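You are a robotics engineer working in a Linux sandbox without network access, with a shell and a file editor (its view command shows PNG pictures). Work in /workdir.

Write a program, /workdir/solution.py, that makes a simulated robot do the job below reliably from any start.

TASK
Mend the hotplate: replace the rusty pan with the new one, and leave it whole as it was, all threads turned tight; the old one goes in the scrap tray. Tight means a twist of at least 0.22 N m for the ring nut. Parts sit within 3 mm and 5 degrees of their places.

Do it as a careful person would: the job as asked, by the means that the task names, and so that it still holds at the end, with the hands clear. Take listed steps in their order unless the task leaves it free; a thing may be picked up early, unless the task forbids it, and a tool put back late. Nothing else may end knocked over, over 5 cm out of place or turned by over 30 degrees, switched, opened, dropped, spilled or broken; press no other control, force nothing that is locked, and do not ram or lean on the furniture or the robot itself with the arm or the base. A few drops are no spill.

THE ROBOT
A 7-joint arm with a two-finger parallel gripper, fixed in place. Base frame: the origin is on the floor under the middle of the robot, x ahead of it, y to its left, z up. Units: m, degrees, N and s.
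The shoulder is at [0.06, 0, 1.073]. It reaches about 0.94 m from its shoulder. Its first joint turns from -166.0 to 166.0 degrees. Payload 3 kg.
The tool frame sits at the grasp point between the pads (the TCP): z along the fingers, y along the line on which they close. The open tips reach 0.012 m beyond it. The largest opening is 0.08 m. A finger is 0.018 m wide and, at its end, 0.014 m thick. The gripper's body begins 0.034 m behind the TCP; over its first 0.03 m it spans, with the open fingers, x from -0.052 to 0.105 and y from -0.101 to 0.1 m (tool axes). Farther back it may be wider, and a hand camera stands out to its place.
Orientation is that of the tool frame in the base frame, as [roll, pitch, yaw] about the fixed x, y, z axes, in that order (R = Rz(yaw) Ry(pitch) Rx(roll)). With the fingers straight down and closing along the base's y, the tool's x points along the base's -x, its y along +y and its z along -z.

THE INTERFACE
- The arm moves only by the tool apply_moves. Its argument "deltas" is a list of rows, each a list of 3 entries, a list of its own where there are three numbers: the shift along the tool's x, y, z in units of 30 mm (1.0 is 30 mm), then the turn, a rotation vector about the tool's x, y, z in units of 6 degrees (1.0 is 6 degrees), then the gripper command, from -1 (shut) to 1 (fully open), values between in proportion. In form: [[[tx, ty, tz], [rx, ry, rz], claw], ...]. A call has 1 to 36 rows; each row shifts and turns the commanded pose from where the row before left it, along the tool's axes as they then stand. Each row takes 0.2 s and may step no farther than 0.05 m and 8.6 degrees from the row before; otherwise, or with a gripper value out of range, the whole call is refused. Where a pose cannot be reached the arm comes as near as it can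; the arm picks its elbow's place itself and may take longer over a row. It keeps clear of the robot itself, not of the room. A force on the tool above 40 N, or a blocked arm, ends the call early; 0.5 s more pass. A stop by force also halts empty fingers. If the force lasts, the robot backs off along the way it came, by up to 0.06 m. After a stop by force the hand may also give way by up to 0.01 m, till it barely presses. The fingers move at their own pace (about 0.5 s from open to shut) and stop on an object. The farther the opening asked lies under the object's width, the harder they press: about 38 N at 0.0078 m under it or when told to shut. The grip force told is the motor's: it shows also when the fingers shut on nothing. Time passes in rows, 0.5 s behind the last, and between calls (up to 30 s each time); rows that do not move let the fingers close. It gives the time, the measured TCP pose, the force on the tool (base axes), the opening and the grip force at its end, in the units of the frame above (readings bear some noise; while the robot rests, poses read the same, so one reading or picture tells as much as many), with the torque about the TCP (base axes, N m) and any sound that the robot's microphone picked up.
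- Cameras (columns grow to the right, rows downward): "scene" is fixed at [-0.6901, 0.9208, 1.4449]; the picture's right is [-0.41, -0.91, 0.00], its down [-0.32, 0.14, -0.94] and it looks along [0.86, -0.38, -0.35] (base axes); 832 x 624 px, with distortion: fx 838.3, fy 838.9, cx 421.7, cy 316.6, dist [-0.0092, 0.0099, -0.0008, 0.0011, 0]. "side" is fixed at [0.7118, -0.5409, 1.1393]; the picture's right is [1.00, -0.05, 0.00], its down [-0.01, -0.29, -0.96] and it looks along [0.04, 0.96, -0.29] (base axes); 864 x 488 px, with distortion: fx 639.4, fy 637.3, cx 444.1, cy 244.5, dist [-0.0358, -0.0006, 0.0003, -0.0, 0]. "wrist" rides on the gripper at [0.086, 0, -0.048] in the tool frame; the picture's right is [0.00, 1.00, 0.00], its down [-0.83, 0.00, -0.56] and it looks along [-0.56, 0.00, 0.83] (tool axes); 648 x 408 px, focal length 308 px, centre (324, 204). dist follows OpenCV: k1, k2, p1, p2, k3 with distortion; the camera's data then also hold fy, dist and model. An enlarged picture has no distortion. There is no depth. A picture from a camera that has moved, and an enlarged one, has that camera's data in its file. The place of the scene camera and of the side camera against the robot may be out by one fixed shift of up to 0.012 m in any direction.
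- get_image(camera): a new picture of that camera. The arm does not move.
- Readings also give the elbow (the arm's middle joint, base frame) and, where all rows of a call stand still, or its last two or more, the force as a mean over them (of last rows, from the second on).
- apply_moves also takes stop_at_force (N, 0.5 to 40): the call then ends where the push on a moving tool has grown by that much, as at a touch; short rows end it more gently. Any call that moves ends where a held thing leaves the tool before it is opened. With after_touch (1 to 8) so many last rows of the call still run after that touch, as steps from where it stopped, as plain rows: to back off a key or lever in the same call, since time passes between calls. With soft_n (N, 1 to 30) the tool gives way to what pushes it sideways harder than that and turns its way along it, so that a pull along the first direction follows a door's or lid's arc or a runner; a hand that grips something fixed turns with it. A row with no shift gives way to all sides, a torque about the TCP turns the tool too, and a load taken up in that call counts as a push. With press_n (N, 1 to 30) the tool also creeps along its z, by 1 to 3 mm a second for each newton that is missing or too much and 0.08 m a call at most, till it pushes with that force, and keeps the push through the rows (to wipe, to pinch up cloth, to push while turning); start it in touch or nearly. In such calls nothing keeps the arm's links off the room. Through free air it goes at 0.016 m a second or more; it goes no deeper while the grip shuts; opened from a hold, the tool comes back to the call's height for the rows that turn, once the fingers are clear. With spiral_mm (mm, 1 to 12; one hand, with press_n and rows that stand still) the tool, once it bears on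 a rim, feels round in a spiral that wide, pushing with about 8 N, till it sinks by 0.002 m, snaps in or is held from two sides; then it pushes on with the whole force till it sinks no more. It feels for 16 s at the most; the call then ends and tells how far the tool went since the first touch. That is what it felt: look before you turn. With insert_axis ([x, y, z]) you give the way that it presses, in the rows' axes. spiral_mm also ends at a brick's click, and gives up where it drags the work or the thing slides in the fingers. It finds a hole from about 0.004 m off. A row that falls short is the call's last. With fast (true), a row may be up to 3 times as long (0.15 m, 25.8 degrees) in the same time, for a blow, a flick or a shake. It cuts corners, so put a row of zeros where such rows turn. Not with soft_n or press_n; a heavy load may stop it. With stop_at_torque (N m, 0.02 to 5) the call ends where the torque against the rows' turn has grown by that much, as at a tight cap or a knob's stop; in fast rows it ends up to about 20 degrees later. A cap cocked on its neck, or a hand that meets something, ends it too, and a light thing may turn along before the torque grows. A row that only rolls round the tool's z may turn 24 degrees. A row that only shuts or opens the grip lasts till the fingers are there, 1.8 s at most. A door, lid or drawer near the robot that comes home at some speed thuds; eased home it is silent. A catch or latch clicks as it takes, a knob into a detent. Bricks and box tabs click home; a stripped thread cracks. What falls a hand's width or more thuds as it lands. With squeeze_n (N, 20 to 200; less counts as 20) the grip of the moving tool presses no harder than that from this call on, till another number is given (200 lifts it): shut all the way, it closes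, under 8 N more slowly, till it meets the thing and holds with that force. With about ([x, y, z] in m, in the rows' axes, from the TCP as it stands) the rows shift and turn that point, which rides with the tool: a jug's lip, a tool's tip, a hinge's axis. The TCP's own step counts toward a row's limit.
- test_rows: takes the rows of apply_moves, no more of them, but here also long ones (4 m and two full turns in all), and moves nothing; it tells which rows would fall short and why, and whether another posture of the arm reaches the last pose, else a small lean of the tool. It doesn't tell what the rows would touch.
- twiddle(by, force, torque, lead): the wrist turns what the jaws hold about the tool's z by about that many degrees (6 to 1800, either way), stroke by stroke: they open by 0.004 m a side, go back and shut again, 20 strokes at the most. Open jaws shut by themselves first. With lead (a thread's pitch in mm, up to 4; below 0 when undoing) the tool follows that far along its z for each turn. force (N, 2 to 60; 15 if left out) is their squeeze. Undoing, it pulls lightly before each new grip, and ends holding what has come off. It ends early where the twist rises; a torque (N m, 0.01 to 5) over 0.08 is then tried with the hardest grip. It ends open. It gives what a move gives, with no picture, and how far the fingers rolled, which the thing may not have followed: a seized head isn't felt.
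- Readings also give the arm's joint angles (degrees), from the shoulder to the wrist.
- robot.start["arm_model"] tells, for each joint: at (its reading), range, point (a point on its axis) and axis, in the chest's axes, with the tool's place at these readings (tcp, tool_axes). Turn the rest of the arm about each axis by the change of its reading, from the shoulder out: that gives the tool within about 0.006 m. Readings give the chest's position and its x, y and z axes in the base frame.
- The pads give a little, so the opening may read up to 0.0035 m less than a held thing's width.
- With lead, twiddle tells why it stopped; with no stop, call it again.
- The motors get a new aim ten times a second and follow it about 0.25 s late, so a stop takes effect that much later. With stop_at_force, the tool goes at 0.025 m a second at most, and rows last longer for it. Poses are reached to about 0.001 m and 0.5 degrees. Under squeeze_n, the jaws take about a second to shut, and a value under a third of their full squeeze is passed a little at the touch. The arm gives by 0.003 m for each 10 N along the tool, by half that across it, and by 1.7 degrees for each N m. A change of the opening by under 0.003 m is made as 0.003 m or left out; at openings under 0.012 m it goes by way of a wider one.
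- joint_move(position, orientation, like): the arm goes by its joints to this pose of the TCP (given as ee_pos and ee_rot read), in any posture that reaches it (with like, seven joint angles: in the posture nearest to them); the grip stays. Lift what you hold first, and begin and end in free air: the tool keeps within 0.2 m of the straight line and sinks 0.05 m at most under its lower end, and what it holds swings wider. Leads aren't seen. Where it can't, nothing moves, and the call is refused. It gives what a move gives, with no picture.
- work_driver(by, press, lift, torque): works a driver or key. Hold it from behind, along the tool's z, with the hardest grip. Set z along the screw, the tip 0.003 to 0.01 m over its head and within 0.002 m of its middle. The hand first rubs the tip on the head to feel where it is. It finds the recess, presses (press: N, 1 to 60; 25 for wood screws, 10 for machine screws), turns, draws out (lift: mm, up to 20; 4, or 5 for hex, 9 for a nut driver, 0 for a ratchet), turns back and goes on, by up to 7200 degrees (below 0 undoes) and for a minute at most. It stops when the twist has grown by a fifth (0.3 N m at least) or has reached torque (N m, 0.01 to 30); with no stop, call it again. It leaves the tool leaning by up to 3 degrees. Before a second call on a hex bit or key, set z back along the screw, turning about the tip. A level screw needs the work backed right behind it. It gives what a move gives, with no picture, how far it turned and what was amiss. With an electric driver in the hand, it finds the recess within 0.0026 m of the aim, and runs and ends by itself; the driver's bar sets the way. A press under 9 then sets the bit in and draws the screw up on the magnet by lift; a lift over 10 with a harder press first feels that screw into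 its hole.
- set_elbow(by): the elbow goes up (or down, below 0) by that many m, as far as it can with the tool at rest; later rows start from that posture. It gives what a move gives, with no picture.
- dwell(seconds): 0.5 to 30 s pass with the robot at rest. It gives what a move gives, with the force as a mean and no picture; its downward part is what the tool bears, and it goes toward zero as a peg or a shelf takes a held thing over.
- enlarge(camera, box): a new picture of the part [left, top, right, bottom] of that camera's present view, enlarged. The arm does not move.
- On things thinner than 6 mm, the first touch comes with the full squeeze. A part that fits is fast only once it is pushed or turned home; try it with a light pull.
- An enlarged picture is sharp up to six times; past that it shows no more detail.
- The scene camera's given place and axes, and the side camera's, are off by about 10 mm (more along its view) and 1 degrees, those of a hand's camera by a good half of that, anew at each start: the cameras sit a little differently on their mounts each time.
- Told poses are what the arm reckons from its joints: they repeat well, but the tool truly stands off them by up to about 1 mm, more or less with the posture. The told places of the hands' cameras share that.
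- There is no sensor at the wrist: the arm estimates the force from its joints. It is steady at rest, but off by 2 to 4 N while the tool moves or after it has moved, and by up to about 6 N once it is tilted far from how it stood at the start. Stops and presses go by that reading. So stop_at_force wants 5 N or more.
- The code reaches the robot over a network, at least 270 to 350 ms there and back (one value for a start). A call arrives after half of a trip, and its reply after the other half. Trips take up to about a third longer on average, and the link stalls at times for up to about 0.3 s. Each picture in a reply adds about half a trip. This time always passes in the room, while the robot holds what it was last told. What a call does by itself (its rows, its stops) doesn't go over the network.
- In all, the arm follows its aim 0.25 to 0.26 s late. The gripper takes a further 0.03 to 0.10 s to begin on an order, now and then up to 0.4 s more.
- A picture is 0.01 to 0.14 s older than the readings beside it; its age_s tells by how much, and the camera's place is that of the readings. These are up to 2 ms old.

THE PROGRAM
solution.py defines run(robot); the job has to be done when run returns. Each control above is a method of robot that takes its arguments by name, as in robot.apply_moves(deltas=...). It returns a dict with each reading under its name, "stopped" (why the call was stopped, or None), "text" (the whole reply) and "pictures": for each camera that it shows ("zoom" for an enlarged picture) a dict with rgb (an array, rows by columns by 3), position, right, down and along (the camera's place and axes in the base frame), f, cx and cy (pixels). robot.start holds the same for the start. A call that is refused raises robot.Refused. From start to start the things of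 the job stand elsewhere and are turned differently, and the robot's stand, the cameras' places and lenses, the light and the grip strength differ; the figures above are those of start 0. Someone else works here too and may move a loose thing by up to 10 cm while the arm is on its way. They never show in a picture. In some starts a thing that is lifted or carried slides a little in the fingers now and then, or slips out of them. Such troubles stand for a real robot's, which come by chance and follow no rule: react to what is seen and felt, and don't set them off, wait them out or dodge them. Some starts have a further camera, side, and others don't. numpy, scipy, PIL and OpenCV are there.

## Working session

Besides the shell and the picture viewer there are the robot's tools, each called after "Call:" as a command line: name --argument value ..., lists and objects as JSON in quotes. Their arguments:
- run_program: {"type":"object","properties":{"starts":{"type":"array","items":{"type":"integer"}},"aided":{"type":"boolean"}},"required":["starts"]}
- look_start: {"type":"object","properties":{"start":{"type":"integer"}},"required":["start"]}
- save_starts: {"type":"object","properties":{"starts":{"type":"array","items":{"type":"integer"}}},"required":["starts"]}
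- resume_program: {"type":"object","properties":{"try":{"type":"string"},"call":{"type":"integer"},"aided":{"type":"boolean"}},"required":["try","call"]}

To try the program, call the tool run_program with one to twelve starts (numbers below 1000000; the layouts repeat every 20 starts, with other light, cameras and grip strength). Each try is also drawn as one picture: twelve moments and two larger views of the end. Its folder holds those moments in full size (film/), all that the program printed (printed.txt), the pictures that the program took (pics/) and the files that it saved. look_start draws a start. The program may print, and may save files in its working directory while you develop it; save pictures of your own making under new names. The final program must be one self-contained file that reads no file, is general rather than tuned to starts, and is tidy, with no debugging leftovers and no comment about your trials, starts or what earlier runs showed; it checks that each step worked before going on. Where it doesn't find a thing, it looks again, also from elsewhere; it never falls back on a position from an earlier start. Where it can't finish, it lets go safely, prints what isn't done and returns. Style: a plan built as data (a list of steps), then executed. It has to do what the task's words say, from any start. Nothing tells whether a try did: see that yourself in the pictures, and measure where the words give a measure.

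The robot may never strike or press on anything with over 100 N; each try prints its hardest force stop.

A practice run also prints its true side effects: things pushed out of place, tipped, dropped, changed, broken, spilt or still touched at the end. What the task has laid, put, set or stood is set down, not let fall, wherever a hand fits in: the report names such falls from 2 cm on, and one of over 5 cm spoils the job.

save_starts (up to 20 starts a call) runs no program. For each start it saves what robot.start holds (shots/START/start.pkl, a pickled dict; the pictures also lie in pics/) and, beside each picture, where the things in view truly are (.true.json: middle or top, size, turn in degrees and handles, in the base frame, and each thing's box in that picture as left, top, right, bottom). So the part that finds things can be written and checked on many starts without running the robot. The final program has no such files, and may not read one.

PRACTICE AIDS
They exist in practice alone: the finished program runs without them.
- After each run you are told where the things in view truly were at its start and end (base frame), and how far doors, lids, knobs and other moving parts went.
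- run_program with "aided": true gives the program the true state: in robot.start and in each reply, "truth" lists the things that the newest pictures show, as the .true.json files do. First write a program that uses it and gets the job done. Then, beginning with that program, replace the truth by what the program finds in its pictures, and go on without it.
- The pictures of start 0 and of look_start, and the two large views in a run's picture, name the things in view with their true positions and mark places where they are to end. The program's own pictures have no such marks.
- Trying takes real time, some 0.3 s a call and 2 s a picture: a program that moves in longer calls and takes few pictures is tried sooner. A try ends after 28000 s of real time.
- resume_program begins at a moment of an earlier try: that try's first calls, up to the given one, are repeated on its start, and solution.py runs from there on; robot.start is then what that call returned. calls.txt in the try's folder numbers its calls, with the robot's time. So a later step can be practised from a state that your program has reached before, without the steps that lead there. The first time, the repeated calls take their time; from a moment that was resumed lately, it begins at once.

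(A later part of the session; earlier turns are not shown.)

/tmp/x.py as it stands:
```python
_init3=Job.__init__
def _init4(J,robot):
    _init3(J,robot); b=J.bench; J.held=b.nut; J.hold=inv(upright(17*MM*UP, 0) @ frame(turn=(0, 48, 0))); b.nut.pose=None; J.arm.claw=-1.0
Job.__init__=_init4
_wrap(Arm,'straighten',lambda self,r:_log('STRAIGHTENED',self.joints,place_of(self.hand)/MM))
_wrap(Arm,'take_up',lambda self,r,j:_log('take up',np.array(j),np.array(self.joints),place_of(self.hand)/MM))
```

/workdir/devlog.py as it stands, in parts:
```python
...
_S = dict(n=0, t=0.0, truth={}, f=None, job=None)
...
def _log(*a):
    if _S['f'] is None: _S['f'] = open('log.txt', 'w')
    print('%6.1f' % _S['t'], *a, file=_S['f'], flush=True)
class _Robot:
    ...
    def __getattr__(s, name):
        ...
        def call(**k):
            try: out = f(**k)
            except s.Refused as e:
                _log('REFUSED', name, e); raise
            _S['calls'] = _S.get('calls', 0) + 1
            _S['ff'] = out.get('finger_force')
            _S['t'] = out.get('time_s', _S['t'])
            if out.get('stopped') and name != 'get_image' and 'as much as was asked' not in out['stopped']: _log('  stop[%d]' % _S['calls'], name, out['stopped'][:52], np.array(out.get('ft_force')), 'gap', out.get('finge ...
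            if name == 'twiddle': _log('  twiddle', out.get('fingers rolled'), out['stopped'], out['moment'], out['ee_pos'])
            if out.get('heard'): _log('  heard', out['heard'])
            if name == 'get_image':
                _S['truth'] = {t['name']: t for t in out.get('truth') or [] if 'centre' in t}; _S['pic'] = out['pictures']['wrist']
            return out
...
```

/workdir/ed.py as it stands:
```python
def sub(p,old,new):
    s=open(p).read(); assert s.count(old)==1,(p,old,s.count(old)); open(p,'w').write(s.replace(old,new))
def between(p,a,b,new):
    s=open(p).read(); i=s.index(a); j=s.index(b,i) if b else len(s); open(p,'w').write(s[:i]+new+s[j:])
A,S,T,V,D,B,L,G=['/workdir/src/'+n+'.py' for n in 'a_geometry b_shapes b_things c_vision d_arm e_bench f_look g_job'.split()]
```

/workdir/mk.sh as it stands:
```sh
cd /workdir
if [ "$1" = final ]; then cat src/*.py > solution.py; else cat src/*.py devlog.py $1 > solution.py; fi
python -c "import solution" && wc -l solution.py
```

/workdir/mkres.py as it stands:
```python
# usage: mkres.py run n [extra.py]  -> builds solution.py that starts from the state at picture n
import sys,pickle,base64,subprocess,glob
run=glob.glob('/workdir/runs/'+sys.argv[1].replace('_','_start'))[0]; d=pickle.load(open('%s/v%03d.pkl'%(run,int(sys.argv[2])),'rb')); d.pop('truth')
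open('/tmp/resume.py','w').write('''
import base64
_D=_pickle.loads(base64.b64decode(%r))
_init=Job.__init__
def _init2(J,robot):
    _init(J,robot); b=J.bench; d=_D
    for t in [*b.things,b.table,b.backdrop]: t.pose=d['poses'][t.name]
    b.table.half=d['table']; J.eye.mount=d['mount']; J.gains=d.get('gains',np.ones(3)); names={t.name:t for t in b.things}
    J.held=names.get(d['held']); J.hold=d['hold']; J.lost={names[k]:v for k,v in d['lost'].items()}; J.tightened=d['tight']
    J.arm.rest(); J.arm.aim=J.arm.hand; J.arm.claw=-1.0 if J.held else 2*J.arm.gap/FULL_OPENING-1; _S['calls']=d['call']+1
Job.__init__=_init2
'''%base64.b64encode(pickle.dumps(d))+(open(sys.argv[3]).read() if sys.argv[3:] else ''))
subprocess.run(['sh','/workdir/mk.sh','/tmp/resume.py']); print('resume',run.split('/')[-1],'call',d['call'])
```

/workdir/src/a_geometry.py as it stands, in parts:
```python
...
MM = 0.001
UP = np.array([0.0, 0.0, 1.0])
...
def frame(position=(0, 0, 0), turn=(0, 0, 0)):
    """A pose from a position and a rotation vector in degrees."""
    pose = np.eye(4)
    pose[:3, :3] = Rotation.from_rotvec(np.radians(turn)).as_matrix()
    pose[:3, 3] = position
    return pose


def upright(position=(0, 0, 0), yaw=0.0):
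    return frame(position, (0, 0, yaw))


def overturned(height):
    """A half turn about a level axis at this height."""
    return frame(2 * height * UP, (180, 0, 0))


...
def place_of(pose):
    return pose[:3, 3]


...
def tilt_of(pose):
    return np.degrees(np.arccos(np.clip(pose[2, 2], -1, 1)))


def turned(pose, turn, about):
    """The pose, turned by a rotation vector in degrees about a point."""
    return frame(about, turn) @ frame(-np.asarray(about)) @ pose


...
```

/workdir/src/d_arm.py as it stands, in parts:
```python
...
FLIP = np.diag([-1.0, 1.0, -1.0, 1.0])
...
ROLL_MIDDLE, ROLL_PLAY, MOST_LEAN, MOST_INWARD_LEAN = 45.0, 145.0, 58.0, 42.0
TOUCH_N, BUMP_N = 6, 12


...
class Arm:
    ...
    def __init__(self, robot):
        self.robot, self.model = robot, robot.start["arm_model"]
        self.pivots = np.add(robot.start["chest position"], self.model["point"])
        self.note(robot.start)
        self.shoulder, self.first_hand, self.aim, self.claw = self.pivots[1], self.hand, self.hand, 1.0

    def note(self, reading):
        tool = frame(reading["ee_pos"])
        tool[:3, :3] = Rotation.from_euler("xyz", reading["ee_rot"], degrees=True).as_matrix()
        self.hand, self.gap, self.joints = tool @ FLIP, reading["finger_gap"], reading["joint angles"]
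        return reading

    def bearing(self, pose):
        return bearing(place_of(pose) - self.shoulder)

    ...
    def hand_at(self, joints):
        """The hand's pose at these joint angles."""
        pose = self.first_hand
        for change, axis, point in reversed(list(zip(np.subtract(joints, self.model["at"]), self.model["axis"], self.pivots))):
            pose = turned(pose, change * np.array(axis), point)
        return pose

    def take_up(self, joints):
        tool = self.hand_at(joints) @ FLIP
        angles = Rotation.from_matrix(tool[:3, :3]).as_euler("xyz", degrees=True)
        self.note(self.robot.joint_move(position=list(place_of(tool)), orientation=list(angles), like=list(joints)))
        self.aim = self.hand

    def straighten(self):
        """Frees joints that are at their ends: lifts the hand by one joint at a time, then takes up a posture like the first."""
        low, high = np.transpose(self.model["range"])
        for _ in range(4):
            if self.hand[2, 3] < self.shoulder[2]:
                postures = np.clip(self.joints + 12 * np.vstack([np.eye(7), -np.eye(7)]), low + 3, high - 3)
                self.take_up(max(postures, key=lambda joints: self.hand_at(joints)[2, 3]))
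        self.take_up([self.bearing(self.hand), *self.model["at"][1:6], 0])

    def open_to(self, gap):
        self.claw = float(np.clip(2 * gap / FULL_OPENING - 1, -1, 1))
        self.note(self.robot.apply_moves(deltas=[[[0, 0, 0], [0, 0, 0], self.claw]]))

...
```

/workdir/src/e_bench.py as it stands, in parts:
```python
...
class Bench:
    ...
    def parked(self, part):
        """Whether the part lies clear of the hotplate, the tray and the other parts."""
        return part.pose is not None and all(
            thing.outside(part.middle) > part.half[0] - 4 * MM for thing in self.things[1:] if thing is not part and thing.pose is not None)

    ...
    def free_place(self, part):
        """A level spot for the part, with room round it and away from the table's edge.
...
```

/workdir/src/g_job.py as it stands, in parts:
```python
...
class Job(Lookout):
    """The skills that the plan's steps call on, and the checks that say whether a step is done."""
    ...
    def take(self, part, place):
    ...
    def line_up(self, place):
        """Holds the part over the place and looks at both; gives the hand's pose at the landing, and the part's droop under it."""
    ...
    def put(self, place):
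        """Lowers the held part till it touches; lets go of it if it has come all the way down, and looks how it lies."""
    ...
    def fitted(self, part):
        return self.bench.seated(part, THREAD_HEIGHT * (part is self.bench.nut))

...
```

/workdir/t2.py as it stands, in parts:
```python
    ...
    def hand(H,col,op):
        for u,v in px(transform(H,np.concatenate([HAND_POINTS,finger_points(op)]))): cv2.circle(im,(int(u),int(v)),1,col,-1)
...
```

```bash
cd /workdir; cat > /tmp/y.py <<'E'
exec(open('/tmp/x.py').read()) if False else None
def _run(robot):
    J=Job(robot); a=J.arm; a.claw=-1.0
    def show(t): print(t,np.array(a.joints),place_of(a.hand)/MM,'tilt %.0f'%tilt_of(a.hand),'FK',place_of(a.hand_at(a.joints))/MM)
    show('now')
    low, high = np.transpose(a.model["range"])
    postures = np.clip(a.joints + 12 * np.vstack([np.eye(7), -np.eye(7)]), low + 3, high - 3)
    for j in sorted(postures,key=lambda j:-a.hand_at(j)[2,3])[:5]+[[a.bearing(a.hand), *a.model["at"][1:6], 0]]:
        try: a.take_up(j); show('OK'); break
        except robot.Refused as e: print('refused',np.array(j),place_of(a.hand_at(j))/MM,e)
    try:
        t=upright(place_of(a.hand)+0.2*UP,a.bearing(a.hand))@FLIP
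        r=robot.joint_move(position=list(place_of(t)),orientation=list(Rotation.from_matrix(t[:3,:3]).as_euler('xyz',degrees=True))); a.note(r); show('plain')
    except robot.Refused as e: print('refused plain',e)
    r=robot.set_elbow(by=0.1); a.note(r); show('elbow')
    r=robot.set_elbow(by=0.1); a.note(r); show('elbow')
    print(r['text'])
E
./mk.sh /tmp/y.py
```

```text
1653 solution.py
```

Call:
resume_program --try "053_start358" --call 299 --aided true

```text
start 358: the program ran to its end; ended at 658 s after 9 calls; force stops 0; side effects: hob nut is still touched; picture: runs/058_start358/film.png
truly, at the start (base frame, m): hotplate middle [0.652, 0.402, 0.793], turned -45.0 degrees; new pan middle [0.743, 0.229, 0.756], turned -48.0 degrees; flame crown middle [0.653, 0.403, 0.839], turned -45.0 degrees; burner cap middle [0.653, 0.403, 0.85], turned -45.0 degrees; pot grate middle [0.653, 0.403, 0.844], turned -45.0 degrees; ring nut middle [0.653, 0.403, 0.821], turned -45.0 degrees; rusty pan middle [0.653, 0.403, 0.819], turned -45.0 degrees; scrap tray top [0.459, 0.532, 0.751], turned -48.0 degrees
truly, at the end (base frame, m): hotplate middle [0.65, 0.402, 0.793], turned -45.0 degrees; new pan middle [0.651, 0.404, 0.819], turned -22.0 degrees; flame crown middle [0.633, 0.185, 0.757], turned 45.0 degrees; burner cap middle [0.69, 0.138, 0.755], turned -45.0 degrees; pot grate middle [0.284, 0.691, 0.769], turned 45.0 degrees; ring nut middle [0.501, 0.366, 0.856], turned 26.0 degrees; rusty pan middle [0.458, 0.532, 0.76], turned 2.0 degrees; scrap tray top [0.459, 0.532, 0.751], turned -47.0 degrees; maple pastry board middle [0.615, 0.376, 0.741], turned -48.0 degrees; scrap tray middle [0.459, 0.532, 0.759], turned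 -47.0 degrees; green cutting board middle [0.704, 0.407, 0.59], turned -45.0 degrees
now [-88.4 -55.9 135.8  95.4 163.2 -32.7 -79.1] [493.6 368.4 855. ] tilt 45 FK [792.9 631.1 735.5]
refused [-88.4 -55.9 123.8  95.4 161.  -30.  -79.1] [906.1 565.4 883.6] it found no way there; nothing moved
refused [-88.4 -43.9 135.8  95.4 161.  -30.  -79.1] [787.4 711.5 883.1] it found no way there; nothing moved
refused [-88.4 -55.9 135.8  83.4 161.  -30.  -79.1] [767.6 799.1 861.8] it found no way there; nothing moved
refused [-88.4 -55.9 135.8  95.4 161.  -30.  -67.1] [831.1 624.7 793.2] it found no way there; nothing moved
refused [-88.4 -55.9 135.8  95.4 161.  -20.7 -79.1] [769.1 730.7 770.4] it found no way there; nothing moved
refused [ 40.4 -26.6   0.7 143.9   0.3  62.8   0. ] [161.4 547.1 855. ] it found no way there; nothing moved
refused plain it found no way there; nothing moved
elbow [-88.3 -56.  135.8  95.4 163.2 -32.7 -79.1] [493.6 368.4 855. ] tilt 45 FK [791.8 631.8 734.4]
elbow [-88.3 -56.  135.8  95.4 163.2 -32.7 -79.1] [493.6 368.4 855. ] tilt 45 FK [791.8 631.8 734.4]
time_s: 658.0
ee_pos: [0.4936, 0.3684, 0.855]
ee_rot: [176.1, 44.5, 156.4]
ft_force: [1.3, 0.6, 1.3]
moment: [-0.03, 0.13, 0.01]
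finger_gap: 0.0365
finger_force: 28.8
joint angles: [-88.3, -56.0, 135.8, 95.4, 163.2, -32.7, -79.1]
elbow: [0.1088, 0.297, 1.201]
out of reach, approached as far as the arm can: row 1
chest position: [-0.0001, -0.0001, 1.0731]
chest axes: [[1.0, 0.0, 0.0], [0.0, 1.0, 0.0], [0.0, 0.0, 1.0]]
```

```bash
cd /workdir; python - <<'E'
from ed import *
sub(D,'''        self.robot, self.model = robot, robot.start["arm_model"]
        self.pivots = np.add(robot.start["chest position"], self.model["point"])
        self.note(robot.start)
        self.shoulder, self.first_hand, self.aim, self.claw = self.pivots[1], self.hand, self.hand, 1.0
''','''        self.robot, self.model, self.chest = robot, robot.start["arm_model"], np.array(robot.start["chest position"])
        self.shoulder = self.chest + self.model["point"][1]
        self.note(robot.start)
        self.aim, self.claw = self.hand, 1.0
''')
sub(D,'''        """The hand's pose at these joint angles."""
        pose = self.first_hand
        for change, axis, point in reversed(list(zip(np.subtract(joints, self.model["at"]), self.model["axis"], self.pivots))):
            pose = turned(pose, change * np.array(axis), point)
        return pose
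''','''        """The tool's pose at these joint angles."""
        model = self.model
        tool = frame(model["tcp"], Rotation.from_matrix(model["tool_axes"]).inv().as_rotvec(degrees=True))
        for change, axis, point in reversed(list(zip(np.subtract(joints, model["at"]), model["axis"], model["point"]))):
            tool = turned(tool, change * np.array(axis), point)
        return frame(self.chest) @ tool
''')
s=open(D).read().replace("hand_at(joints) @ FLIP","tool_at(joints)").replace("hand_at","tool_at"); open(D,'w').write(s)
import re
s=open('devlog.py').read(); s=re.sub(r"\n        if 'arm_model' not in s.start.*","",s); open('devlog.py','w').write(s)
E
sed -i 's/hand_at/tool_at/g' /tmp/y.py; ./mk.sh /tmp/y.py
```

```text
1653 solution.py
```

Call:
resume_program --try "053_start358" --call 299 --aided true

```text
start 358: the program ran to its end; ended at 658 s after 4 calls; force stops 0; side effects: hob nut is still touched; picture: runs/059_start358/film.png
truly, at the start (base frame, m): hotplate middle [0.652, 0.402, 0.793], turned -45.0 degrees; new pan middle [0.743, 0.229, 0.756], turned -48.0 degrees; flame crown middle [0.653, 0.403, 0.839], turned -45.0 degrees; burner cap middle [0.653, 0.403, 0.85], turned -45.0 degrees; pot grate middle [0.653, 0.403, 0.844], turned -45.0 degrees; ring nut middle [0.653, 0.403, 0.821], turned -45.0 degrees; rusty pan middle [0.653, 0.403, 0.819], turned -45.0 degrees; scrap tray top [0.459, 0.532, 0.751], turned -48.0 degrees
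truly, at the end (base frame, m): hotplate middle [0.65, 0.402, 0.793], turned -45.0 degrees; new pan middle [0.651, 0.404, 0.819], turned -22.0 degrees; flame crown middle [0.633, 0.185, 0.757], turned 45.0 degrees; burner cap middle [0.69, 0.138, 0.755], turned -45.0 degrees; pot grate middle [0.284, 0.691, 0.769], turned 45.0 degrees; ring nut middle [0.582, 0.318, 0.944], turned 6.0 degrees; rusty pan middle [0.458, 0.532, 0.76], turned 2.0 degrees; scrap tray top [0.459, 0.532, 0.751], turned -47.0 degrees; maple pastry board middle [0.615, 0.376, 0.741], turned -48.0 degrees; scrap tray middle [0.459, 0.532, 0.759], turned -47.0 degrees; green cutting board middle [0.704, 0.407, 0.59], turned -45.0 degrees
now [-88.4 -55.9 135.8  95.4 163.2 -32.7 -79.1] [493.6 368.4 855. ] tilt 45 FK [494.1 368.2 855.6]
OK [-89.2 -54.6 125.9  95.9 156.8 -30.2 -75.9] [575.4 320.7 942.2] tilt 55 FK [575.  320.9 942.4]
refused plain it found no way there; nothing moved
elbow [-90.5 -53.  128.9  96.5 151.  -30.8 -71. ] [575.  320.9 941.9] tilt 55 FK [575.2 321.2 942.7]
elbow [-92.3 -51.1 132.7  97.3 144.4 -31.8 -65.7] [575.  321.2 941.9] tilt 55 FK [574.7 321.9 942.2]
time_s: 658.2
ee_pos: [0.575, 0.3212, 0.9419]
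ee_rot: [167.6, 53.9, 146.7]
ft_force: [1.6, 0.4, 1.5]
moment: [0.02, 0.29, 0.03]
finger_gap: 0.0365
finger_force: 28.6
joint angles: [-92.3, -51.1, 132.7, 97.3, 144.4, -31.8, -65.7]
elbow: [0.132, 0.2779, 1.228]
out of reach, approached as far as the arm can: row 1
chest position: [-0.0001, -0.0001, 1.0731]
chest axes: [[1.0, 0.0, 0.0], [0.0, 1.0, 0.0], [0.0, 0.0, 1.0]]
```

```bash
cd /workdir; python - <<'E'
from ed import *
between(D,"    def take_up(self, joints):","    def open_to(",'''    def straighten(self):
        """Frees joints that are at their ends: raises the arm, then brings it into a plain posture, both by small steps of the joints."""
        high = np.array(self.joints)
        high[[1, 3]] = PLAIN_POSTURE[[1, 3]]
        for posture in (high, PLAIN_POSTURE + self.bearing(self.hand) * np.eye(7)[0]):
            for joints in np.linspace(self.joints, posture, 7)[1:]:
                tool = self.tool_at(joints)
                angles = Rotation.from_matrix(tool[:3, :3]).as_euler("xyz", degrees=True)
                self.note(self.robot.joint_move(position=list(place_of(tool)), orientation=list(angles), like=list(joints)))
                self.aim = self.hand

''')
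sub(D,"TOUCH_N, BUMP_N = 6, 12\n","PLAIN_POSTURE = np.array([0, 0, 0, 100, 0, 80, 0])\nTOUCH_N, BUMP_N = 6, 12\n")
s=open('devlog.py').read()
s=s.replace("            if out.get('heard')","            if name == 'joint_move': _log('  joint_move', np.array(k['like']), np.array(out['joint angles']), out['ee_pos'])\n            if out.get('heard')")
open('devlog.py','w').write(s)
E
sed -i '/take_up/d' /tmp/x.py; python mkres.py 053_358 48 /tmp/x.py
```

```text
1650 solution.py
resume 053_start358 call 283
```

Call:
resume_program --try "053_start358" --call 299 --aided true

```text
start 358: the program ran to its end; ended at 1021 s after 142 calls; force stops 1, the hardest at 40 N; side effects: none; picture: runs/060_start358/film.png
truly, at the start (base frame, m): hotplate middle [0.652, 0.402, 0.793], turned -45.0 degrees; new pan middle [0.743, 0.229, 0.756], turned -48.0 degrees; flame crown middle [0.653, 0.403, 0.839], turned -45.0 degrees; burner cap middle [0.653, 0.403, 0.85], turned -45.0 degrees; pot grate middle [0.653, 0.403, 0.844], turned -45.0 degrees; ring nut middle [0.653, 0.403, 0.821], turned -45.0 degrees; rusty pan middle [0.653, 0.403, 0.819], turned -45.0 degrees; scrap tray top [0.459, 0.532, 0.751], turned -48.0 degrees
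truly, at the end (base frame, m): hotplate middle [0.65, 0.402, 0.793], turned -45.0 degrees; new pan middle [0.65, 0.404, 0.819], turned -22.0 degrees; flame crown middle [0.65, 0.404, 0.839], turned -49.0 degrees; burner cap middle [0.65, 0.404, 0.85], turned -45.0 degrees; pot grate middle [0.651, 0.403, 0.844], turned -45.0 degrees; ring nut middle [0.651, 0.403, 0.821], turned 119.0 degrees; rusty pan middle [0.458, 0.532, 0.76], turned 2.0 degrees; scrap tray top [0.459, 0.532, 0.751], turned -47.0 degrees
Trouble: the arm did not get where it was sent.
The hotplate is mended.
```

```bash
cd /workdir; cut -c1-200 runs/060_start358/log.txt | head -24
```

```text
 655.8 STEP[285] fit ring nut
 664.2   joint_move [-96.7 -42.4 142.1  94.9 164.9 -32.8 -85.2] [-96.6 -42.4 142.   95.1 164.7 -32.7 -85.2] [0.5042, 0.3862, 0.9126]
 665.5   joint_move [-96.7 -33.9 142.1  95.9 164.9 -32.8 -85.2] [-96.9 -33.7 142.3  96.1 164.8 -32.8 -85.4] [0.5041, 0.3983, 0.9725]
 666.9   joint_move [-96.7 -25.4 142.1  97.  164.9 -32.8 -85.2] [-96.7 -25.4 142.2  97.  164.8 -32.9 -85.1] [0.5024, 0.403, 1.0322]
 668.2   joint_move [-96.7 -17.  142.1  98.  164.9 -32.8 -85.2] [-97.  -16.6 142.6  98.3 164.5 -32.6 -85.1] [0.5003, 0.3991, 1.0919]
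 669.5   joint_move [-96.7  -8.5 142.1  99.  164.9 -32.8 -85.2] [-97.9  -8.1 143.7  99.3 164.  -32.7 -84.4] [0.4969, 0.3884, 1.1493]
 671.5   joint_move [-96.7   0.  142.1 100.  164.9 -32.8 -85.2] [-74.    0.3 119.6 100.2 164.3 -32.8 -84.7] [0.4933, 0.3697, 1.2046]
 673.3   joint_move [-55.1   0.2  99.7 100.2 136.9 -14.  -70.6] [-73.4  -0.3 116.7  99.  144.1 -13.9 -77.8] [0.5766, 0.3789, 1.2735]
 675.5   joint_move [-36.2   0.2  79.7 100.1 109.5   4.8 -56.5] [-72.3   0.1 115.8 100.2 109.5   4.7 -56.3] [0.5997, 0.4206, 1.3416]
 678.2   joint_move [-17.2   0.1  59.8 100.1  82.2  23.6 -42.4] [-71.2  -0.3 113.6 100.   82.5  23.6 -42.2] [0.5724, 0.4727, 1.3623]
 681.4   joint_move [  1.7   0.1  39.9 100.1  54.8  42.4 -28.2] [-69.8   0.  111.3 100.1  55.   42.5 -28.4] [0.5257, 0.4941, 1.323]
 685.0   joint_move [ 20.6   0.1  19.9 100.   27.4  61.2 -14.1] [-67.6   0.4 108.4 100.3  27.   60.8 -13.9] [0.4951, 0.4566, 1.2501]
 689.1   joint_move [ 39.5   0.    0.  100.    0.   80.    0. ] [-65.    0.4 104.8 100.1  -0.4  79.9   0.3] [0.4938, 0.3585, 1.1967]
 689.1 STRAIGHTENED [-65.0, 0.4, 104.8, 100.1, -0.4, 79.9, 0.3] [ 493.8  358.5 1196.7]
 689.1 TROUBLE in line_up the arm did not get where it was sent
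 690.4 STEP[303] fit ring nut
 701.9   v1 held ring nut None score 0.94 shown 0.69 at [651.  402.5 885.2] tilt 1.4 ERR [-0.  -0.5  1.2] changed [-1.4 -0.   2.4] 1.5
 701.9   v1 follow hotplate score 0.96 shown 0.52 at [650.9 402.6 778.3] tilt 0.0 ERR [  0.9   0.6 -14.7]
 714.4   v2 held ring nut None score 0.90 shown 0.71 at [650.9 402.6 876.6] tilt 1.5 ERR [-0.1 -0.4  0.6] changed [ 4.9  0.1 -3.7] 1.4
 714.4   v2 follow hotplate score 0.95 shown 0.55 at [650.7 402.9 778.6] tilt 0.0 ERR [  0.7   0.9 -14.4]
 726.9   v3 held ring nut None score 0.95 shown 0.71 at [651.2 402.6 883.3] tilt 0.1 ERR [ 0.2 -0.4  1.3] changed [-0.4 -0.1  0.3] 0.1
 726.9   v3 follow hotplate score 0.96 shown 0.52 at [651.  402.6 778.4] tilt 0.0 ERR [  1.    0.6 -14.6]
 726.9   lined up tilt 48 roll -79 droop 0.0
 734.1   let go, off [ 0.1 -0.   0.9]
```

```bash
cd /workdir; cut -c1-200 runs/060_start358/log.txt | grep -v glance | tail -n +25
```

```text
 739.7   v4 follow hotplate score 0.91 shown 0.63 at [651.1 402.8 778.5] tilt 0.0 ERR [  1.1   0.8 -14.5]
 739.7   v4 follow ring nut score 0.96 shown 0.73 at [650.6 403.3 821.9] tilt 0.0 ERR [-0.4  0.3 -3.1]
 749.9 STEP[330] tighten ring nut
 756.9   v6 follow hotplate score 0.89 shown 0.79 at [650.8 402.8 778.5] tilt 0.0 ERR [  0.8   0.8 -14.5]
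 756.9   v6 follow ring nut score 0.88 shown 0.80 at [650.5 402.5 825.5] tilt 0.0 ERR [-0.5 -0.5  0.5]
 762.0   gripped at tilt 0 roll -4 off [ 0.2 -0.  -0.2]
 811.8   twiddle 720.0 None [-0.07, 0.14, 0.03] [0.6505, 0.4027, 0.8294]
 848.4   stop[338] twiddle the twist at the wrist rose to the torque asked for [1.9 0.  2.1] gap 0.0578
 848.4   twiddle 380.0 the twist at the wrist rose to the torque asked for [0.18, 0.2, -0.25] [0.6507, 0.4028, 0.8292]
 860.1   stop[339] twiddle the twist at the wrist rose to the torque asked for [ 0.8 -0.4  1.9] gap 0.0566
 860.1   twiddle 1.0 the twist at the wrist rose to the torque asked for [0.17, 0.0, -0.12] [0.6508, 0.4031, 0.8292]
 865.8   v7 follow hotplate score 0.87 shown 0.81 at [650.4 403.  778.4] tilt 0.0 ERR [  0.4   1.  -14.6]
 865.8   v7 follow ring nut score 0.95 shown 0.74 at [650.6 402.9 820.8] tilt 0.0 ERR [-0.4 -0.1 -0.2]
 873.0 STEP[348] fit flame crown
 880.6   v9 follow flame crown score 0.91 shown 1.00 at [632.5 184.6 756.9] tilt 0.0 ERR [-0.5 -0.4 -0.1]
 885.8   gripped at tilt 0 roll 103 off [ 0.4 -0.6 -0.3]
 890.0   taken gap 53.6 force 28.5
 899.6   v10 held flame crown None score 0.93 shown 0.80 at [650.3 402.9 884.3] tilt 0.3 ERR [-0.7 -0.1  0.3] changed [ 0.  -0.  -0.6] 0.2
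 899.6   v10 follow hotplate score 0.89 shown 0.64 at [650.5 403.  778.4] tilt 0.0 ERR [  0.5   1.  -14.6]
 899.6   lined up tilt 0 roll -4 droop 0.0
 906.2   let go, off [-0.2  0.5  0.4]
 911.9   v11 follow hotplate score 0.90 shown 0.85 at [650.6 402.9 778.4] tilt 0.0 ERR [  0.6   0.9 -14.6]
 911.9   v11 follow flame crown score 0.94 shown 0.91 at [650.5 403.6 839. ] tilt 0.0 ERR [-0.5 -0.4 -0. ]
 918.8 STEP[373] fit burner cap
 926.5   v13 follow burner cap score 0.98 shown 1.00 at [690.5 138.  754.3] tilt 0.0 ERR [ 0.5  0.  -0.7]
 931.5   gripped at tilt 0 roll 3 off [0.1 0.3 0.9]
 935.5   taken gap 54.7 force 29.2
 945.8   v14 held burner cap None score 0.92 shown 0.95 at [651.2 404.3 891.4] tilt 0.5 ERR [ 0.2  0.3 -0.6] changed [ 0.5  0.2 -0.8] 0.6
 945.8   v14 follow hotplate score 0.93 shown 0.62 at [650.6 403.  778.4] tilt 0.0 ERR [  0.6   1.  -14.6]
 945.8   lined up tilt 1 roll -19 droop 0.0
 952.1   let go, off [ 0.5  0.3 -0.3]
 957.7   v15 follow hotplate score 0.91 shown 0.72 at [650.7 403.1 778.5] tilt 0.0 ERR [  0.7   1.1 -14.5]
 957.7   v15 follow burner cap score 0.95 shown 1.00 at [650.3 403.8 849.7] tilt 0.0 ERR [ 0.3 -0.2 -0.3]
 964.8 STEP[398] fit pot grate
 973.4   v17 follow pot grate score 0.94 shown 0.98 at [283.5 690.4 768.8] tilt 0.0 ERR [-0.5 -0.6 -0.2]
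 978.3   gripped at tilt 0 roll 19 off [-0.2 -0.1  0.5]
 979.5   stop[405] apply_moves stopped in row 1: the force on the tool passed its l [-0.5 -1.   2. ] gap 0.0097
 981.8   taken gap 8.0 force 28.9
 995.8   v18 held pot grate None score 0.95 shown 0.72 at [650.4 403.7 888.2] tilt 0.3 ERR [-0.6 -0.3  0.2] changed [-0.   0.1  0.2] 0.2
 995.8   v18 follow hotplate score 0.93 shown 0.63 at [650.5 402.9 778.8] tilt 0.0 ERR [  0.5   0.9 -14.2]
 995.8   lined up tilt 0 roll -36 droop 0.0
1002.0   let go, off [-0.4 -0.  -0.3]
1007.9   v19 follow hotplate score 0.87 shown 0.51 at [650.4 402.8 778.6] tilt 0.0 ERR [  0.4   0.8 -14.4]
1007.9   v19 follow pot grate score 0.93 shown 0.94 at [650.3 403.  844.1] tilt 0.0 ERR [-0.7 -0.   0.1]
1020.4 END cpu 9 pictures 20
```

```bash
cd /workdir; python - <<'E'
from ed import *
sub(D,"np.array([0, 0, 0, 100, 0, 80, 0])","np.array([0, -15, 0, 105, 0, 90, 0])")
E
cat > flipnut.py <<'E'

# deliberate flip of the nut, practice only
_take_stock=Job.take_stock
def _ts(job):
    _take_stock(job); b, arm = job.bench, job.arm; part=b.nut
    if not _S.get('flipped') and not job.held and job.fitted(b.new_pan) and b.parked(b.nut):
        _S['flipped']=1
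        place=b.free_place(part); place.gives=(87,90,93)
        grips = part.grips; part.grips = [(upright(17*MM*UP, y) @ frame(turn=(0, 48, 0)), 0) for y in range(0, 360, 15)]
        try: job.take(part, place)
        finally: part.grips = grips
        job.line_up(place); top=(arm.hand@job.hold)[:3,2]; _log('TOP was',top)
        try: job.put(place)
        except Trouble as e: _log('T',e)
        _take_stock(job); _log('NOW',part.pose[:3,2])
        if part.pose[:3,2]@top>0: part.pose=part.pose@overturned(part.height/2)
        _log('TRUTH', _S['truth'].get('ring nut'))
Job.take_stock=_ts
E
./mk.sh flipnut.py
```

```text
1652 solution.py
```

Call:
run_program --starts '[359,360]' --aided true

```text
start 359: the program ran to its end; ended at 702 s after 325 calls; force stops 0; side effects: none; picture: runs/061_start359/film.png
truly, at the start (base frame, m): hotplate middle [0.446, 0.41, 0.793], turned -42.0 degrees; new pan middle [0.581, 0.275, 0.756], turned 131.0 degrees; flame crown middle [0.447, 0.411, 0.839], turned -42.0 degrees; burner cap middle [0.447, 0.411, 0.85], turned -42.0 degrees; pot grate middle [0.447, 0.411, 0.844], turned -42.0 degrees; ring nut middle [0.447, 0.411, 0.821], turned -42.0 degrees; rusty pan middle [0.447, 0.411, 0.819], turned -42.0 degrees; scrap tray top [0.326, 0.589, 0.751], turned -44.0 degrees; scrap tray middle [0.326, 0.589, 0.759], turned -44.0 degrees; maple pastry board middle [0.49, 0.442, 0.741], turned -44.0 degrees
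truly, at the end (base frame, m): hotplate middle [0.446, 0.409, 0.793], turned -42.0 degrees; new pan middle [0.581, 0.275, 0.756], turned 131.0 degrees; flame crown middle [0.695, 0.288, 0.757], turned -120.0 degrees; burner cap middle [0.661, 0.359, 0.755], turned 105.0 degrees; pot grate middle [0.767, 0.077, 0.769], turned -45.0 degrees; ring nut middle [0.592, 0.172, 0.755], turned 73.0 degrees; rusty pan middle [0.447, 0.41, 0.819], turned -42.0 degrees; scrap tray top [0.326, 0.589, 0.751], turned -44.0 degrees
Trouble: the ring nut did not come up with the fingers.
Trouble: it found no way there; nothing moved.
Trouble: it found no way there; nothing moved.
Trouble: it found no way there; nothing moved.
Trouble: it found no way there; nothing moved.
Trouble: the arm was stopped on its way.
Trouble: the arm was stopped on its way.
Trouble: it found no way there; nothing moved.
Trouble: it found no way there; nothing moved.
Trouble: it found no way there; nothing moved.
Trouble: it found no way there; nothing moved.
Not done: put the rusty pan in the scrap tray; fit the new pan; put the ring nut on its thread; tighten the ring nut; fit the flame crown; fit the burner cap; fit the pot grate.

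start 360: the program crashed; ended at 608 s after 270 calls; force stops 0; side effects: none; picture: runs/061_start360/film.png
truly, at the start (base frame, m): hotplate middle [0.669, 0.31, 0.793], turned -49.0 degrees; new pan middle [0.817, 0.157, 0.756], turned -93.0 degrees; flame crown middle [0.67, 0.311, 0.839], turned -49.0 degrees; burner cap middle [0.67, 0.311, 0.85], turned -49.0 degrees; pot grate middle [0.67, 0.311, 0.844], turned -49.0 degrees; ring nut middle [0.67, 0.311, 0.821], turned -49.0 degrees; rusty pan middle [0.67, 0.311, 0.819], turned -49.0 degrees; scrap tray top [0.562, 0.497, 0.751], turned -48.0 degrees
truly, at the end (base frame, m): hotplate middle [0.67, 0.31, 0.793], turned -49.0 degrees; new pan middle [0.671, 0.311, 0.819], turned 163.0 degrees; flame crown middle [0.235, 0.618, 0.745], turned -60.0 degrees; burner cap middle [0.844, 0.046, 0.755], turned -120.0 degrees; pot grate middle [0.394, 0.664, 0.769], turned 45.0 degrees; ring nut middle [0.457, 0.445, 0.755], turned 16.0 degrees; rusty pan middle [0.562, 0.498, 0.76], turned 11.0 degrees; scrap tray top [0.563, 0.497, 0.751], turned -48.0 degrees
Traceback (most recent call last):
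  File "solution.py", line 1633, in run
    try: _run(_Robot(robot))
         ~~~~^^^^^^^^^^^^^^^
  File "solution.py", line 1542, in run
    job.take_stock()
    ~~~~~~~~~~~~~~^^
  File "solution.py", line 1644, in _ts
    try: job.take(part, place)
         ~~~~~~~~^^^^^^^^^^^^^
  File "solution.py", line 1593, in g
    try: r = f(self, *a, **k)
             ~^^^^^^^^^^^^^^^
  File "solution.py", line 1360, in take
    grip = self.close_in(part, place)
  File "solution.py", line 1593, in g
    try: r = f(self, *a, **k)
             ~^^^^^^^^^^^^^^^
  File "solution.py", line 1338, in close_in
    grip = self.bench.best_grip(part, part.pose, place)
  File "solution.py", line 904, in best_grip
    merit = merits[number] + (self.best_landing(self.hold_of(part, grip), place)[0] if place else AMPLE + 4 * MM)
                              ~~~~~~~~~~~~~~~~~^^^^^^^^^^^^^^^^^^^^^^^^^^^^^^^^^
  File "solution.py", line 889, in best_landing
    bonuses, hands, droops = zip(*choices)
    ^^^^^^^^^^^^^^^^^^^^^^
ValueError: not enough values to unpack (expected 3, got 0)
```

```bash
cd /workdir; for s in 359 360; do echo == $s; grep -A32 'TOP was' runs/061_start$s/log.txt | grep -v glance | cut -c1-250 ; done
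```

```text
== 359
== 360
```

```bash
cd /workdir; awk '$1>280' runs/061_start359/log.txt | cut -c1-200 | head -70
```

```text
 281.5   v30 follow hotplate score 0.84 shown 0.73 at [446.5 410.8 778.5] tilt 0.0 ERR [  0.5   0.8 -14.5]
 281.5   v30 follow ring nut score 0.95 shown 0.76 at [446.7 410.6 821. ] tilt 0.0 ERR [-0.3 -0.4 -0. ]
 286.6   gripped at tilt 1 roll 1 off [-0.5 -0.6 -0.3]
 444.3   stop[185] apply_moves stopped in row 2: the held thing left the tool; the  [ 0.1  0.3 -0.3] gap 0.0
 444.3   v30 LOSE ring nut
 444.3   let go, off [-251.1  122.4  106.6]
 448.9 TROUBLE in take the ring nut did not come up with the fingers
 470.9   v33 examine ring nut True flat 0.92 at [447.3 411.4 825.4] tilt 0.0 ERR [0.3 0.4 0.4] cpu 1
 476.0   v34 glance tray 0.94/1.00 hotplate 0.89/0.96 grate 0.94/0.94 cap 0.94/1.00 crown 0.90/1.00 nut 0.92/0.77 pan 0.89/0.88 pan 0.96/1.00
 476.0 STEP[202] set_aside ring nut
 483.3   v35 follow hotplate score 0.84 shown 0.74 at [446.9 410.9 778.7] tilt 0.0 ERR [  0.9   0.9 -14.3]
 483.3   v35 follow ring nut score 0.94 shown 0.79 at [446.9 410.7 825.9] tilt 0.0 ERR [-0.1 -0.3  0.9]
 488.3   gripped at tilt 0 roll -0 off [-0.2 -0.4  0.4]
 531.2   taken gap 37.5 force 41.3
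 546.1   v36 held ring nut None score 0.90 shown 1.00 at [593.2 171.2 788.2] tilt 0.5 ERR [ 0.2  0.2 -0.8] changed [ 0.7  0.  -1.8] 0.5
 552.5   v37 held ring nut None score 0.90 shown 1.00 at [592.9 171.4 790.4] tilt 0.2 ERR [-0.1  0.4 -0.6] changed [-0.1  0.   0. ] 0.1
 552.5   lined up tilt 1 roll -78 droop 0.0
 558.2   let go, off [-0.3 -0.4 -0.4]
 564.0   v38 follow ring nut score 0.92 shown 1.00 at [592.3 171.8 754.9] tilt 0.0 ERR [ 0.3 -0.2 -0.1]
 573.7   v39 glance tray 0.94/1.00 hotplate 0.90/0.99 grate 0.93/0.95 cap 0.94/1.00 crown 0.89/1.00 nut 0.91/1.00 pan 0.89/0.93 pan 0.95/1.00
 573.7 STEP[244] scrap rusty pan
 582.9 REFUSED joint_move it found no way there; nothing moved
 587.4   v40 glance tray 0.94/1.00 hotplate 0.89/0.99 grate 0.95/0.96 cap 0.94/1.00 crown 0.92/1.00 nut 0.90/1.00 pan 0.89/0.93 pan 0.95/1.00
 587.4 STEP[252] scrap rusty pan
 596.3 REFUSED joint_move it found no way there; nothing moved
 600.9   v41 glance tray 0.94/1.00 hotplate 0.90/0.99 grate 0.94/0.94 cap 0.94/1.00 crown 0.90/1.00 nut 0.89/1.00 pan 0.89/0.93 pan 0.95/1.00
 600.9 STEP[260] scrap rusty pan
 609.8 REFUSED joint_move it found no way there; nothing moved
 614.4   v42 glance tray 0.95/1.00 hotplate 0.90/0.99 grate 0.94/0.94 cap 0.94/1.00 crown 0.91/1.00 nut 0.90/1.00 pan 0.89/0.93 pan 0.96/1.00
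 614.4 STEP[268] scrap rusty pan
 623.2 REFUSED joint_move it found no way there; nothing moved
 627.8   v43 glance tray 0.94/1.00 hotplate 0.91/0.99 grate 0.93/0.94 cap 0.94/1.00 crown 0.91/1.00 nut 0.90/1.00 pan 0.89/0.93 pan 0.95/1.00
 627.8 STEP[276] scrap rusty pan
 633.8   stop[278] apply_moves stopped in row 2: the arm was blocked (arm near the  [0.6 0.  1. ] gap 0.0124
 633.8 TROUBLE in look the arm was stopped on its way
 637.7   v44 glance tray 0.95/1.00 hotplate 0.90/0.99 grate 0.94/0.94 cap 0.93/1.00 crown 0.91/1.00 nut 0.90/1.00 pan 0.88/0.93 pan 0.95/1.00
 637.7 STEP[282] scrap rusty pan
 643.7   stop[284] apply_moves stopped in row 1: the arm was blocked (arm near the  [0.7 0.1 0.8] gap 0.0124
 643.7 TROUBLE in look the arm was stopped on its way
 647.5   v45 glance tray 0.94/1.00 hotplate 0.91/0.99 grate 0.94/0.94 cap 0.94/1.00 crown 0.91/1.00 nut 0.90/1.00 pan 0.89/0.93 pan 0.95/1.00
 647.5 STEP[288] scrap rusty pan
 656.4 REFUSED joint_move it found no way there; nothing moved
 661.1   v46 glance tray 0.94/1.00 hotplate 0.90/0.99 grate 0.94/0.94 cap 0.94/1.00 crown 0.89/1.00 nut 0.90/1.00 pan 0.89/0.93 pan 0.95/1.00
 661.1 STEP[296] scrap rusty pan
 669.9 REFUSED joint_move it found no way there; nothing moved
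 674.3   v47 glance tray 0.94/1.00 hotplate 0.90/0.99 grate 0.95/0.95 cap 0.94/1.00 crown 0.90/1.00 nut 0.89/1.00 pan 0.90/0.93 pan 0.95/1.00
 674.3 STEP[304] scrap rusty pan
 683.1 REFUSED joint_move it found no way there; nothing moved
 687.5   v48 glance tray 0.95/1.00 hotplate 0.89/0.99 grate 0.95/0.95 cap 0.94/1.00 crown 0.90/1.00 nut 0.90/1.00 pan 0.89/0.93 pan 0.95/1.00
 687.5 STEP[312] scrap rusty pan
 696.6 REFUSED joint_move it found no way there; nothing moved
 701.9 END cpu 66 pictures 48
```

View /workdir/runs/061_start359/film.png

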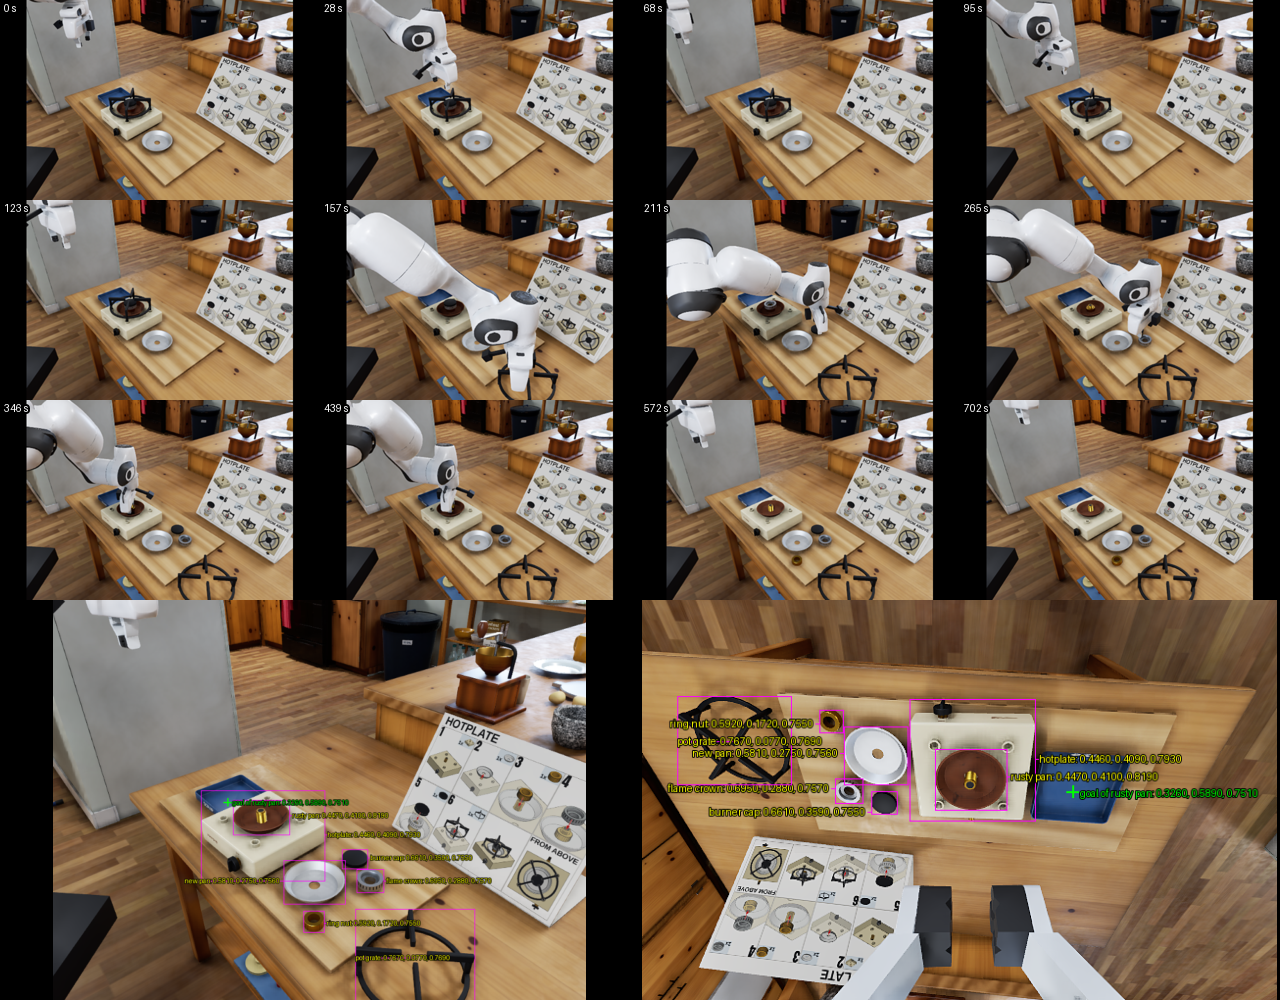

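```bash
cd /workdir; sed -n 243,253p runs/061_start359/calls.txt; cat > solution.py <<'E'
def run(robot):
    print(robot.start["text"])
    for k in range(3):
        print(robot.set_elbow(by=0.15)["text"])
E
```

```text
243 573.7 s dwell
244 574.1 s get_image
245 577.4 s apply_moves
246 580.7 s apply_moves
247 581.8 s apply_moves
248 582.9 s apply_moves
249 584.7 s dwell
250 586.0 s apply_moves
251 587.4 s dwell
252 587.9 s get_image
253 591.0 s apply_moves
```

Call:
resume_program --try "061_start359" --call 247 --aided true

```text
start 359: the program ran to its end; ended at 586 s after 3 calls; force stops 0; side effects: none; picture: runs/062_start359/film.png
truly, at the start (base frame, m): hotplate middle [0.446, 0.41, 0.793], turned -42.0 degrees; new pan middle [0.581, 0.275, 0.756], turned 131.0 degrees; flame crown middle [0.447, 0.411, 0.839], turned -42.0 degrees; burner cap middle [0.447, 0.411, 0.85], turned -42.0 degrees; pot grate middle [0.447, 0.411, 0.844], turned -42.0 degrees; ring nut middle [0.447, 0.411, 0.821], turned -42.0 degrees; rusty pan middle [0.447, 0.411, 0.819], turned -42.0 degrees; scrap tray top [0.326, 0.589, 0.751], turned -44.0 degrees; scrap tray middle [0.326, 0.589, 0.759], turned -44.0 degrees; maple pastry board middle [0.49, 0.442, 0.741], turned -44.0 degrees
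truly, at the end (base frame, m): hotplate middle [0.446, 0.409, 0.793], turned -42.0 degrees; new pan middle [0.581, 0.275, 0.756], turned 131.0 degrees; flame crown middle [0.695, 0.288, 0.757], turned -120.0 degrees; burner cap middle [0.661, 0.359, 0.755], turned 105.0 degrees; pot grate middle [0.767, 0.077, 0.769], turned -45.0 degrees; ring nut middle [0.592, 0.172, 0.755], turned 73.0 degrees; rusty pan middle [0.447, 0.41, 0.819], turned -42.0 degrees; scrap tray top [0.326, 0.589, 0.751], turned -44.0 degrees
time_s: 581.8
ee_pos: [0.3015, 0.2762, 1.1363]
ee_rot: [-175.5, 0.0, -132.1]
ft_force: [0.3, -0.8, 1.4]
moment: [0.21, 0.13, 0.02]
finger_gap: 0.0124
finger_force: 0.0
joint angles: [-51.6, -99.0, 46.8, 134.2, 60.8, 122.5, -60.6]
elbow: [-0.092, 0.289, 1.0788]
out of reach, approached as far as the arm can: row 1 (row 1: the arm would meet the robot's body; short by 0.004 m and 0.0 degrees)
joints allow a turn about the tool's z of: [170.0, 0.0]
chest position: [0.0, 0.0, 1.073]
chest axes: [[1.0, 0.0, 0.0], [0.0, 1.0, 0.0], [0.0, 0.0, 1.0]]
time_s: 583.0
ee_pos: [0.3015, 0.2762, 1.1364]
ee_rot: [-175.5, 0.0, -132.1]
ft_force: [0.2, -0.9, 1.3]
moment: [0.21, 0.11, 0.02]
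finger_gap: 0.0124
finger_force: 0.0
joint angles: [-51.6, -99.0, 46.8, 134.2, 60.8, 122.5, -60.6]
elbow: [-0.092, 0.289, 1.0788]
out of reach, approached as far as the arm can: row 1
chest position: [0.0, 0.0, 1.073]
chest axes: [[1.0, 0.0, 0.0], [0.0, 1.0, 0.0], [0.0, 0.0, 1.0]]
time_s: 584.2
ee_pos: [0.3015, 0.2762, 1.1364]
ee_rot: [-175.5, 0.0, -132.1]
ft_force: [0.1, -0.9, 1.4]
moment: [0.22, 0.11, 0.03]
finger_gap: 0.0124
finger_force: 0.0
joint angles: [-51.6, -99.0, 46.8, 134.2, 60.8, 122.5, -60.6]
elbow: [-0.092, 0.289, 1.0788]
out of reach, approached as far as the arm can: row 1
chest position: [0.0, 0.0, 1.073]
chest axes: [[1.0, 0.0, 0.0], [0.0, 1.0, 0.0], [0.0, 0.0, 1.0]]
time_s: 585.4
ee_pos: [0.3015, 0.2762, 1.1364]
ee_rot: [-175.5, 0.0, -132.1]
ft_force: [0.2, -0.9, 1.4]
moment: [0.23, 0.12, 0.01]
finger_gap: 0.0124
finger_force: 0.1
joint angles: [-51.6, -99.0, 46.8, 134.2, 60.8, 122.5, -60.6]
elbow: [-0.092, 0.289, 1.0788]
out of reach, approached as far as the arm can: row 1
chest position: [0.0, 0.0, 1.073]
chest axes: [[1.0, 0.0, 0.0], [0.0, 1.0, 0.0], [0.0, 0.0, 1.0]]
```

```bash
cd /workdir; cat > /tmp/y.py <<'E'
def _run(robot):
    J=Job(robot); a=J.arm; a.claw=-0.69
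    def show(t): print(t,np.array(a.joints),place_of(a.hand)/MM,'tilt %.0f'%tilt_of(a.hand),'FK',place_of(a.tool_at(a.joints))/MM)
    def steps():
        high = np.array(a.joints); high[[1, 3]] = PLAIN_POSTURE[[1, 3]]
        for posture in (high, PLAIN_POSTURE + a.bearing(a.hand) * np.eye(7)[0]):
            for joints in np.linspace(a.joints, posture, 7)[1:]:
                tool = a.tool_at(joints)
                angles = Rotation.from_matrix(tool[:3, :3]).as_euler("xyz", degrees=True)
                try: a.note(robot.joint_move(position=list(place_of(tool)), orientation=list(angles), like=list(joints))); show('ok')
                except robot.Refused as e: print('refused',joints,place_of(tool)/MM)
    show('now'); steps()
E
./mk.sh /tmp/y.py
```

```text
1646 solution.py
```

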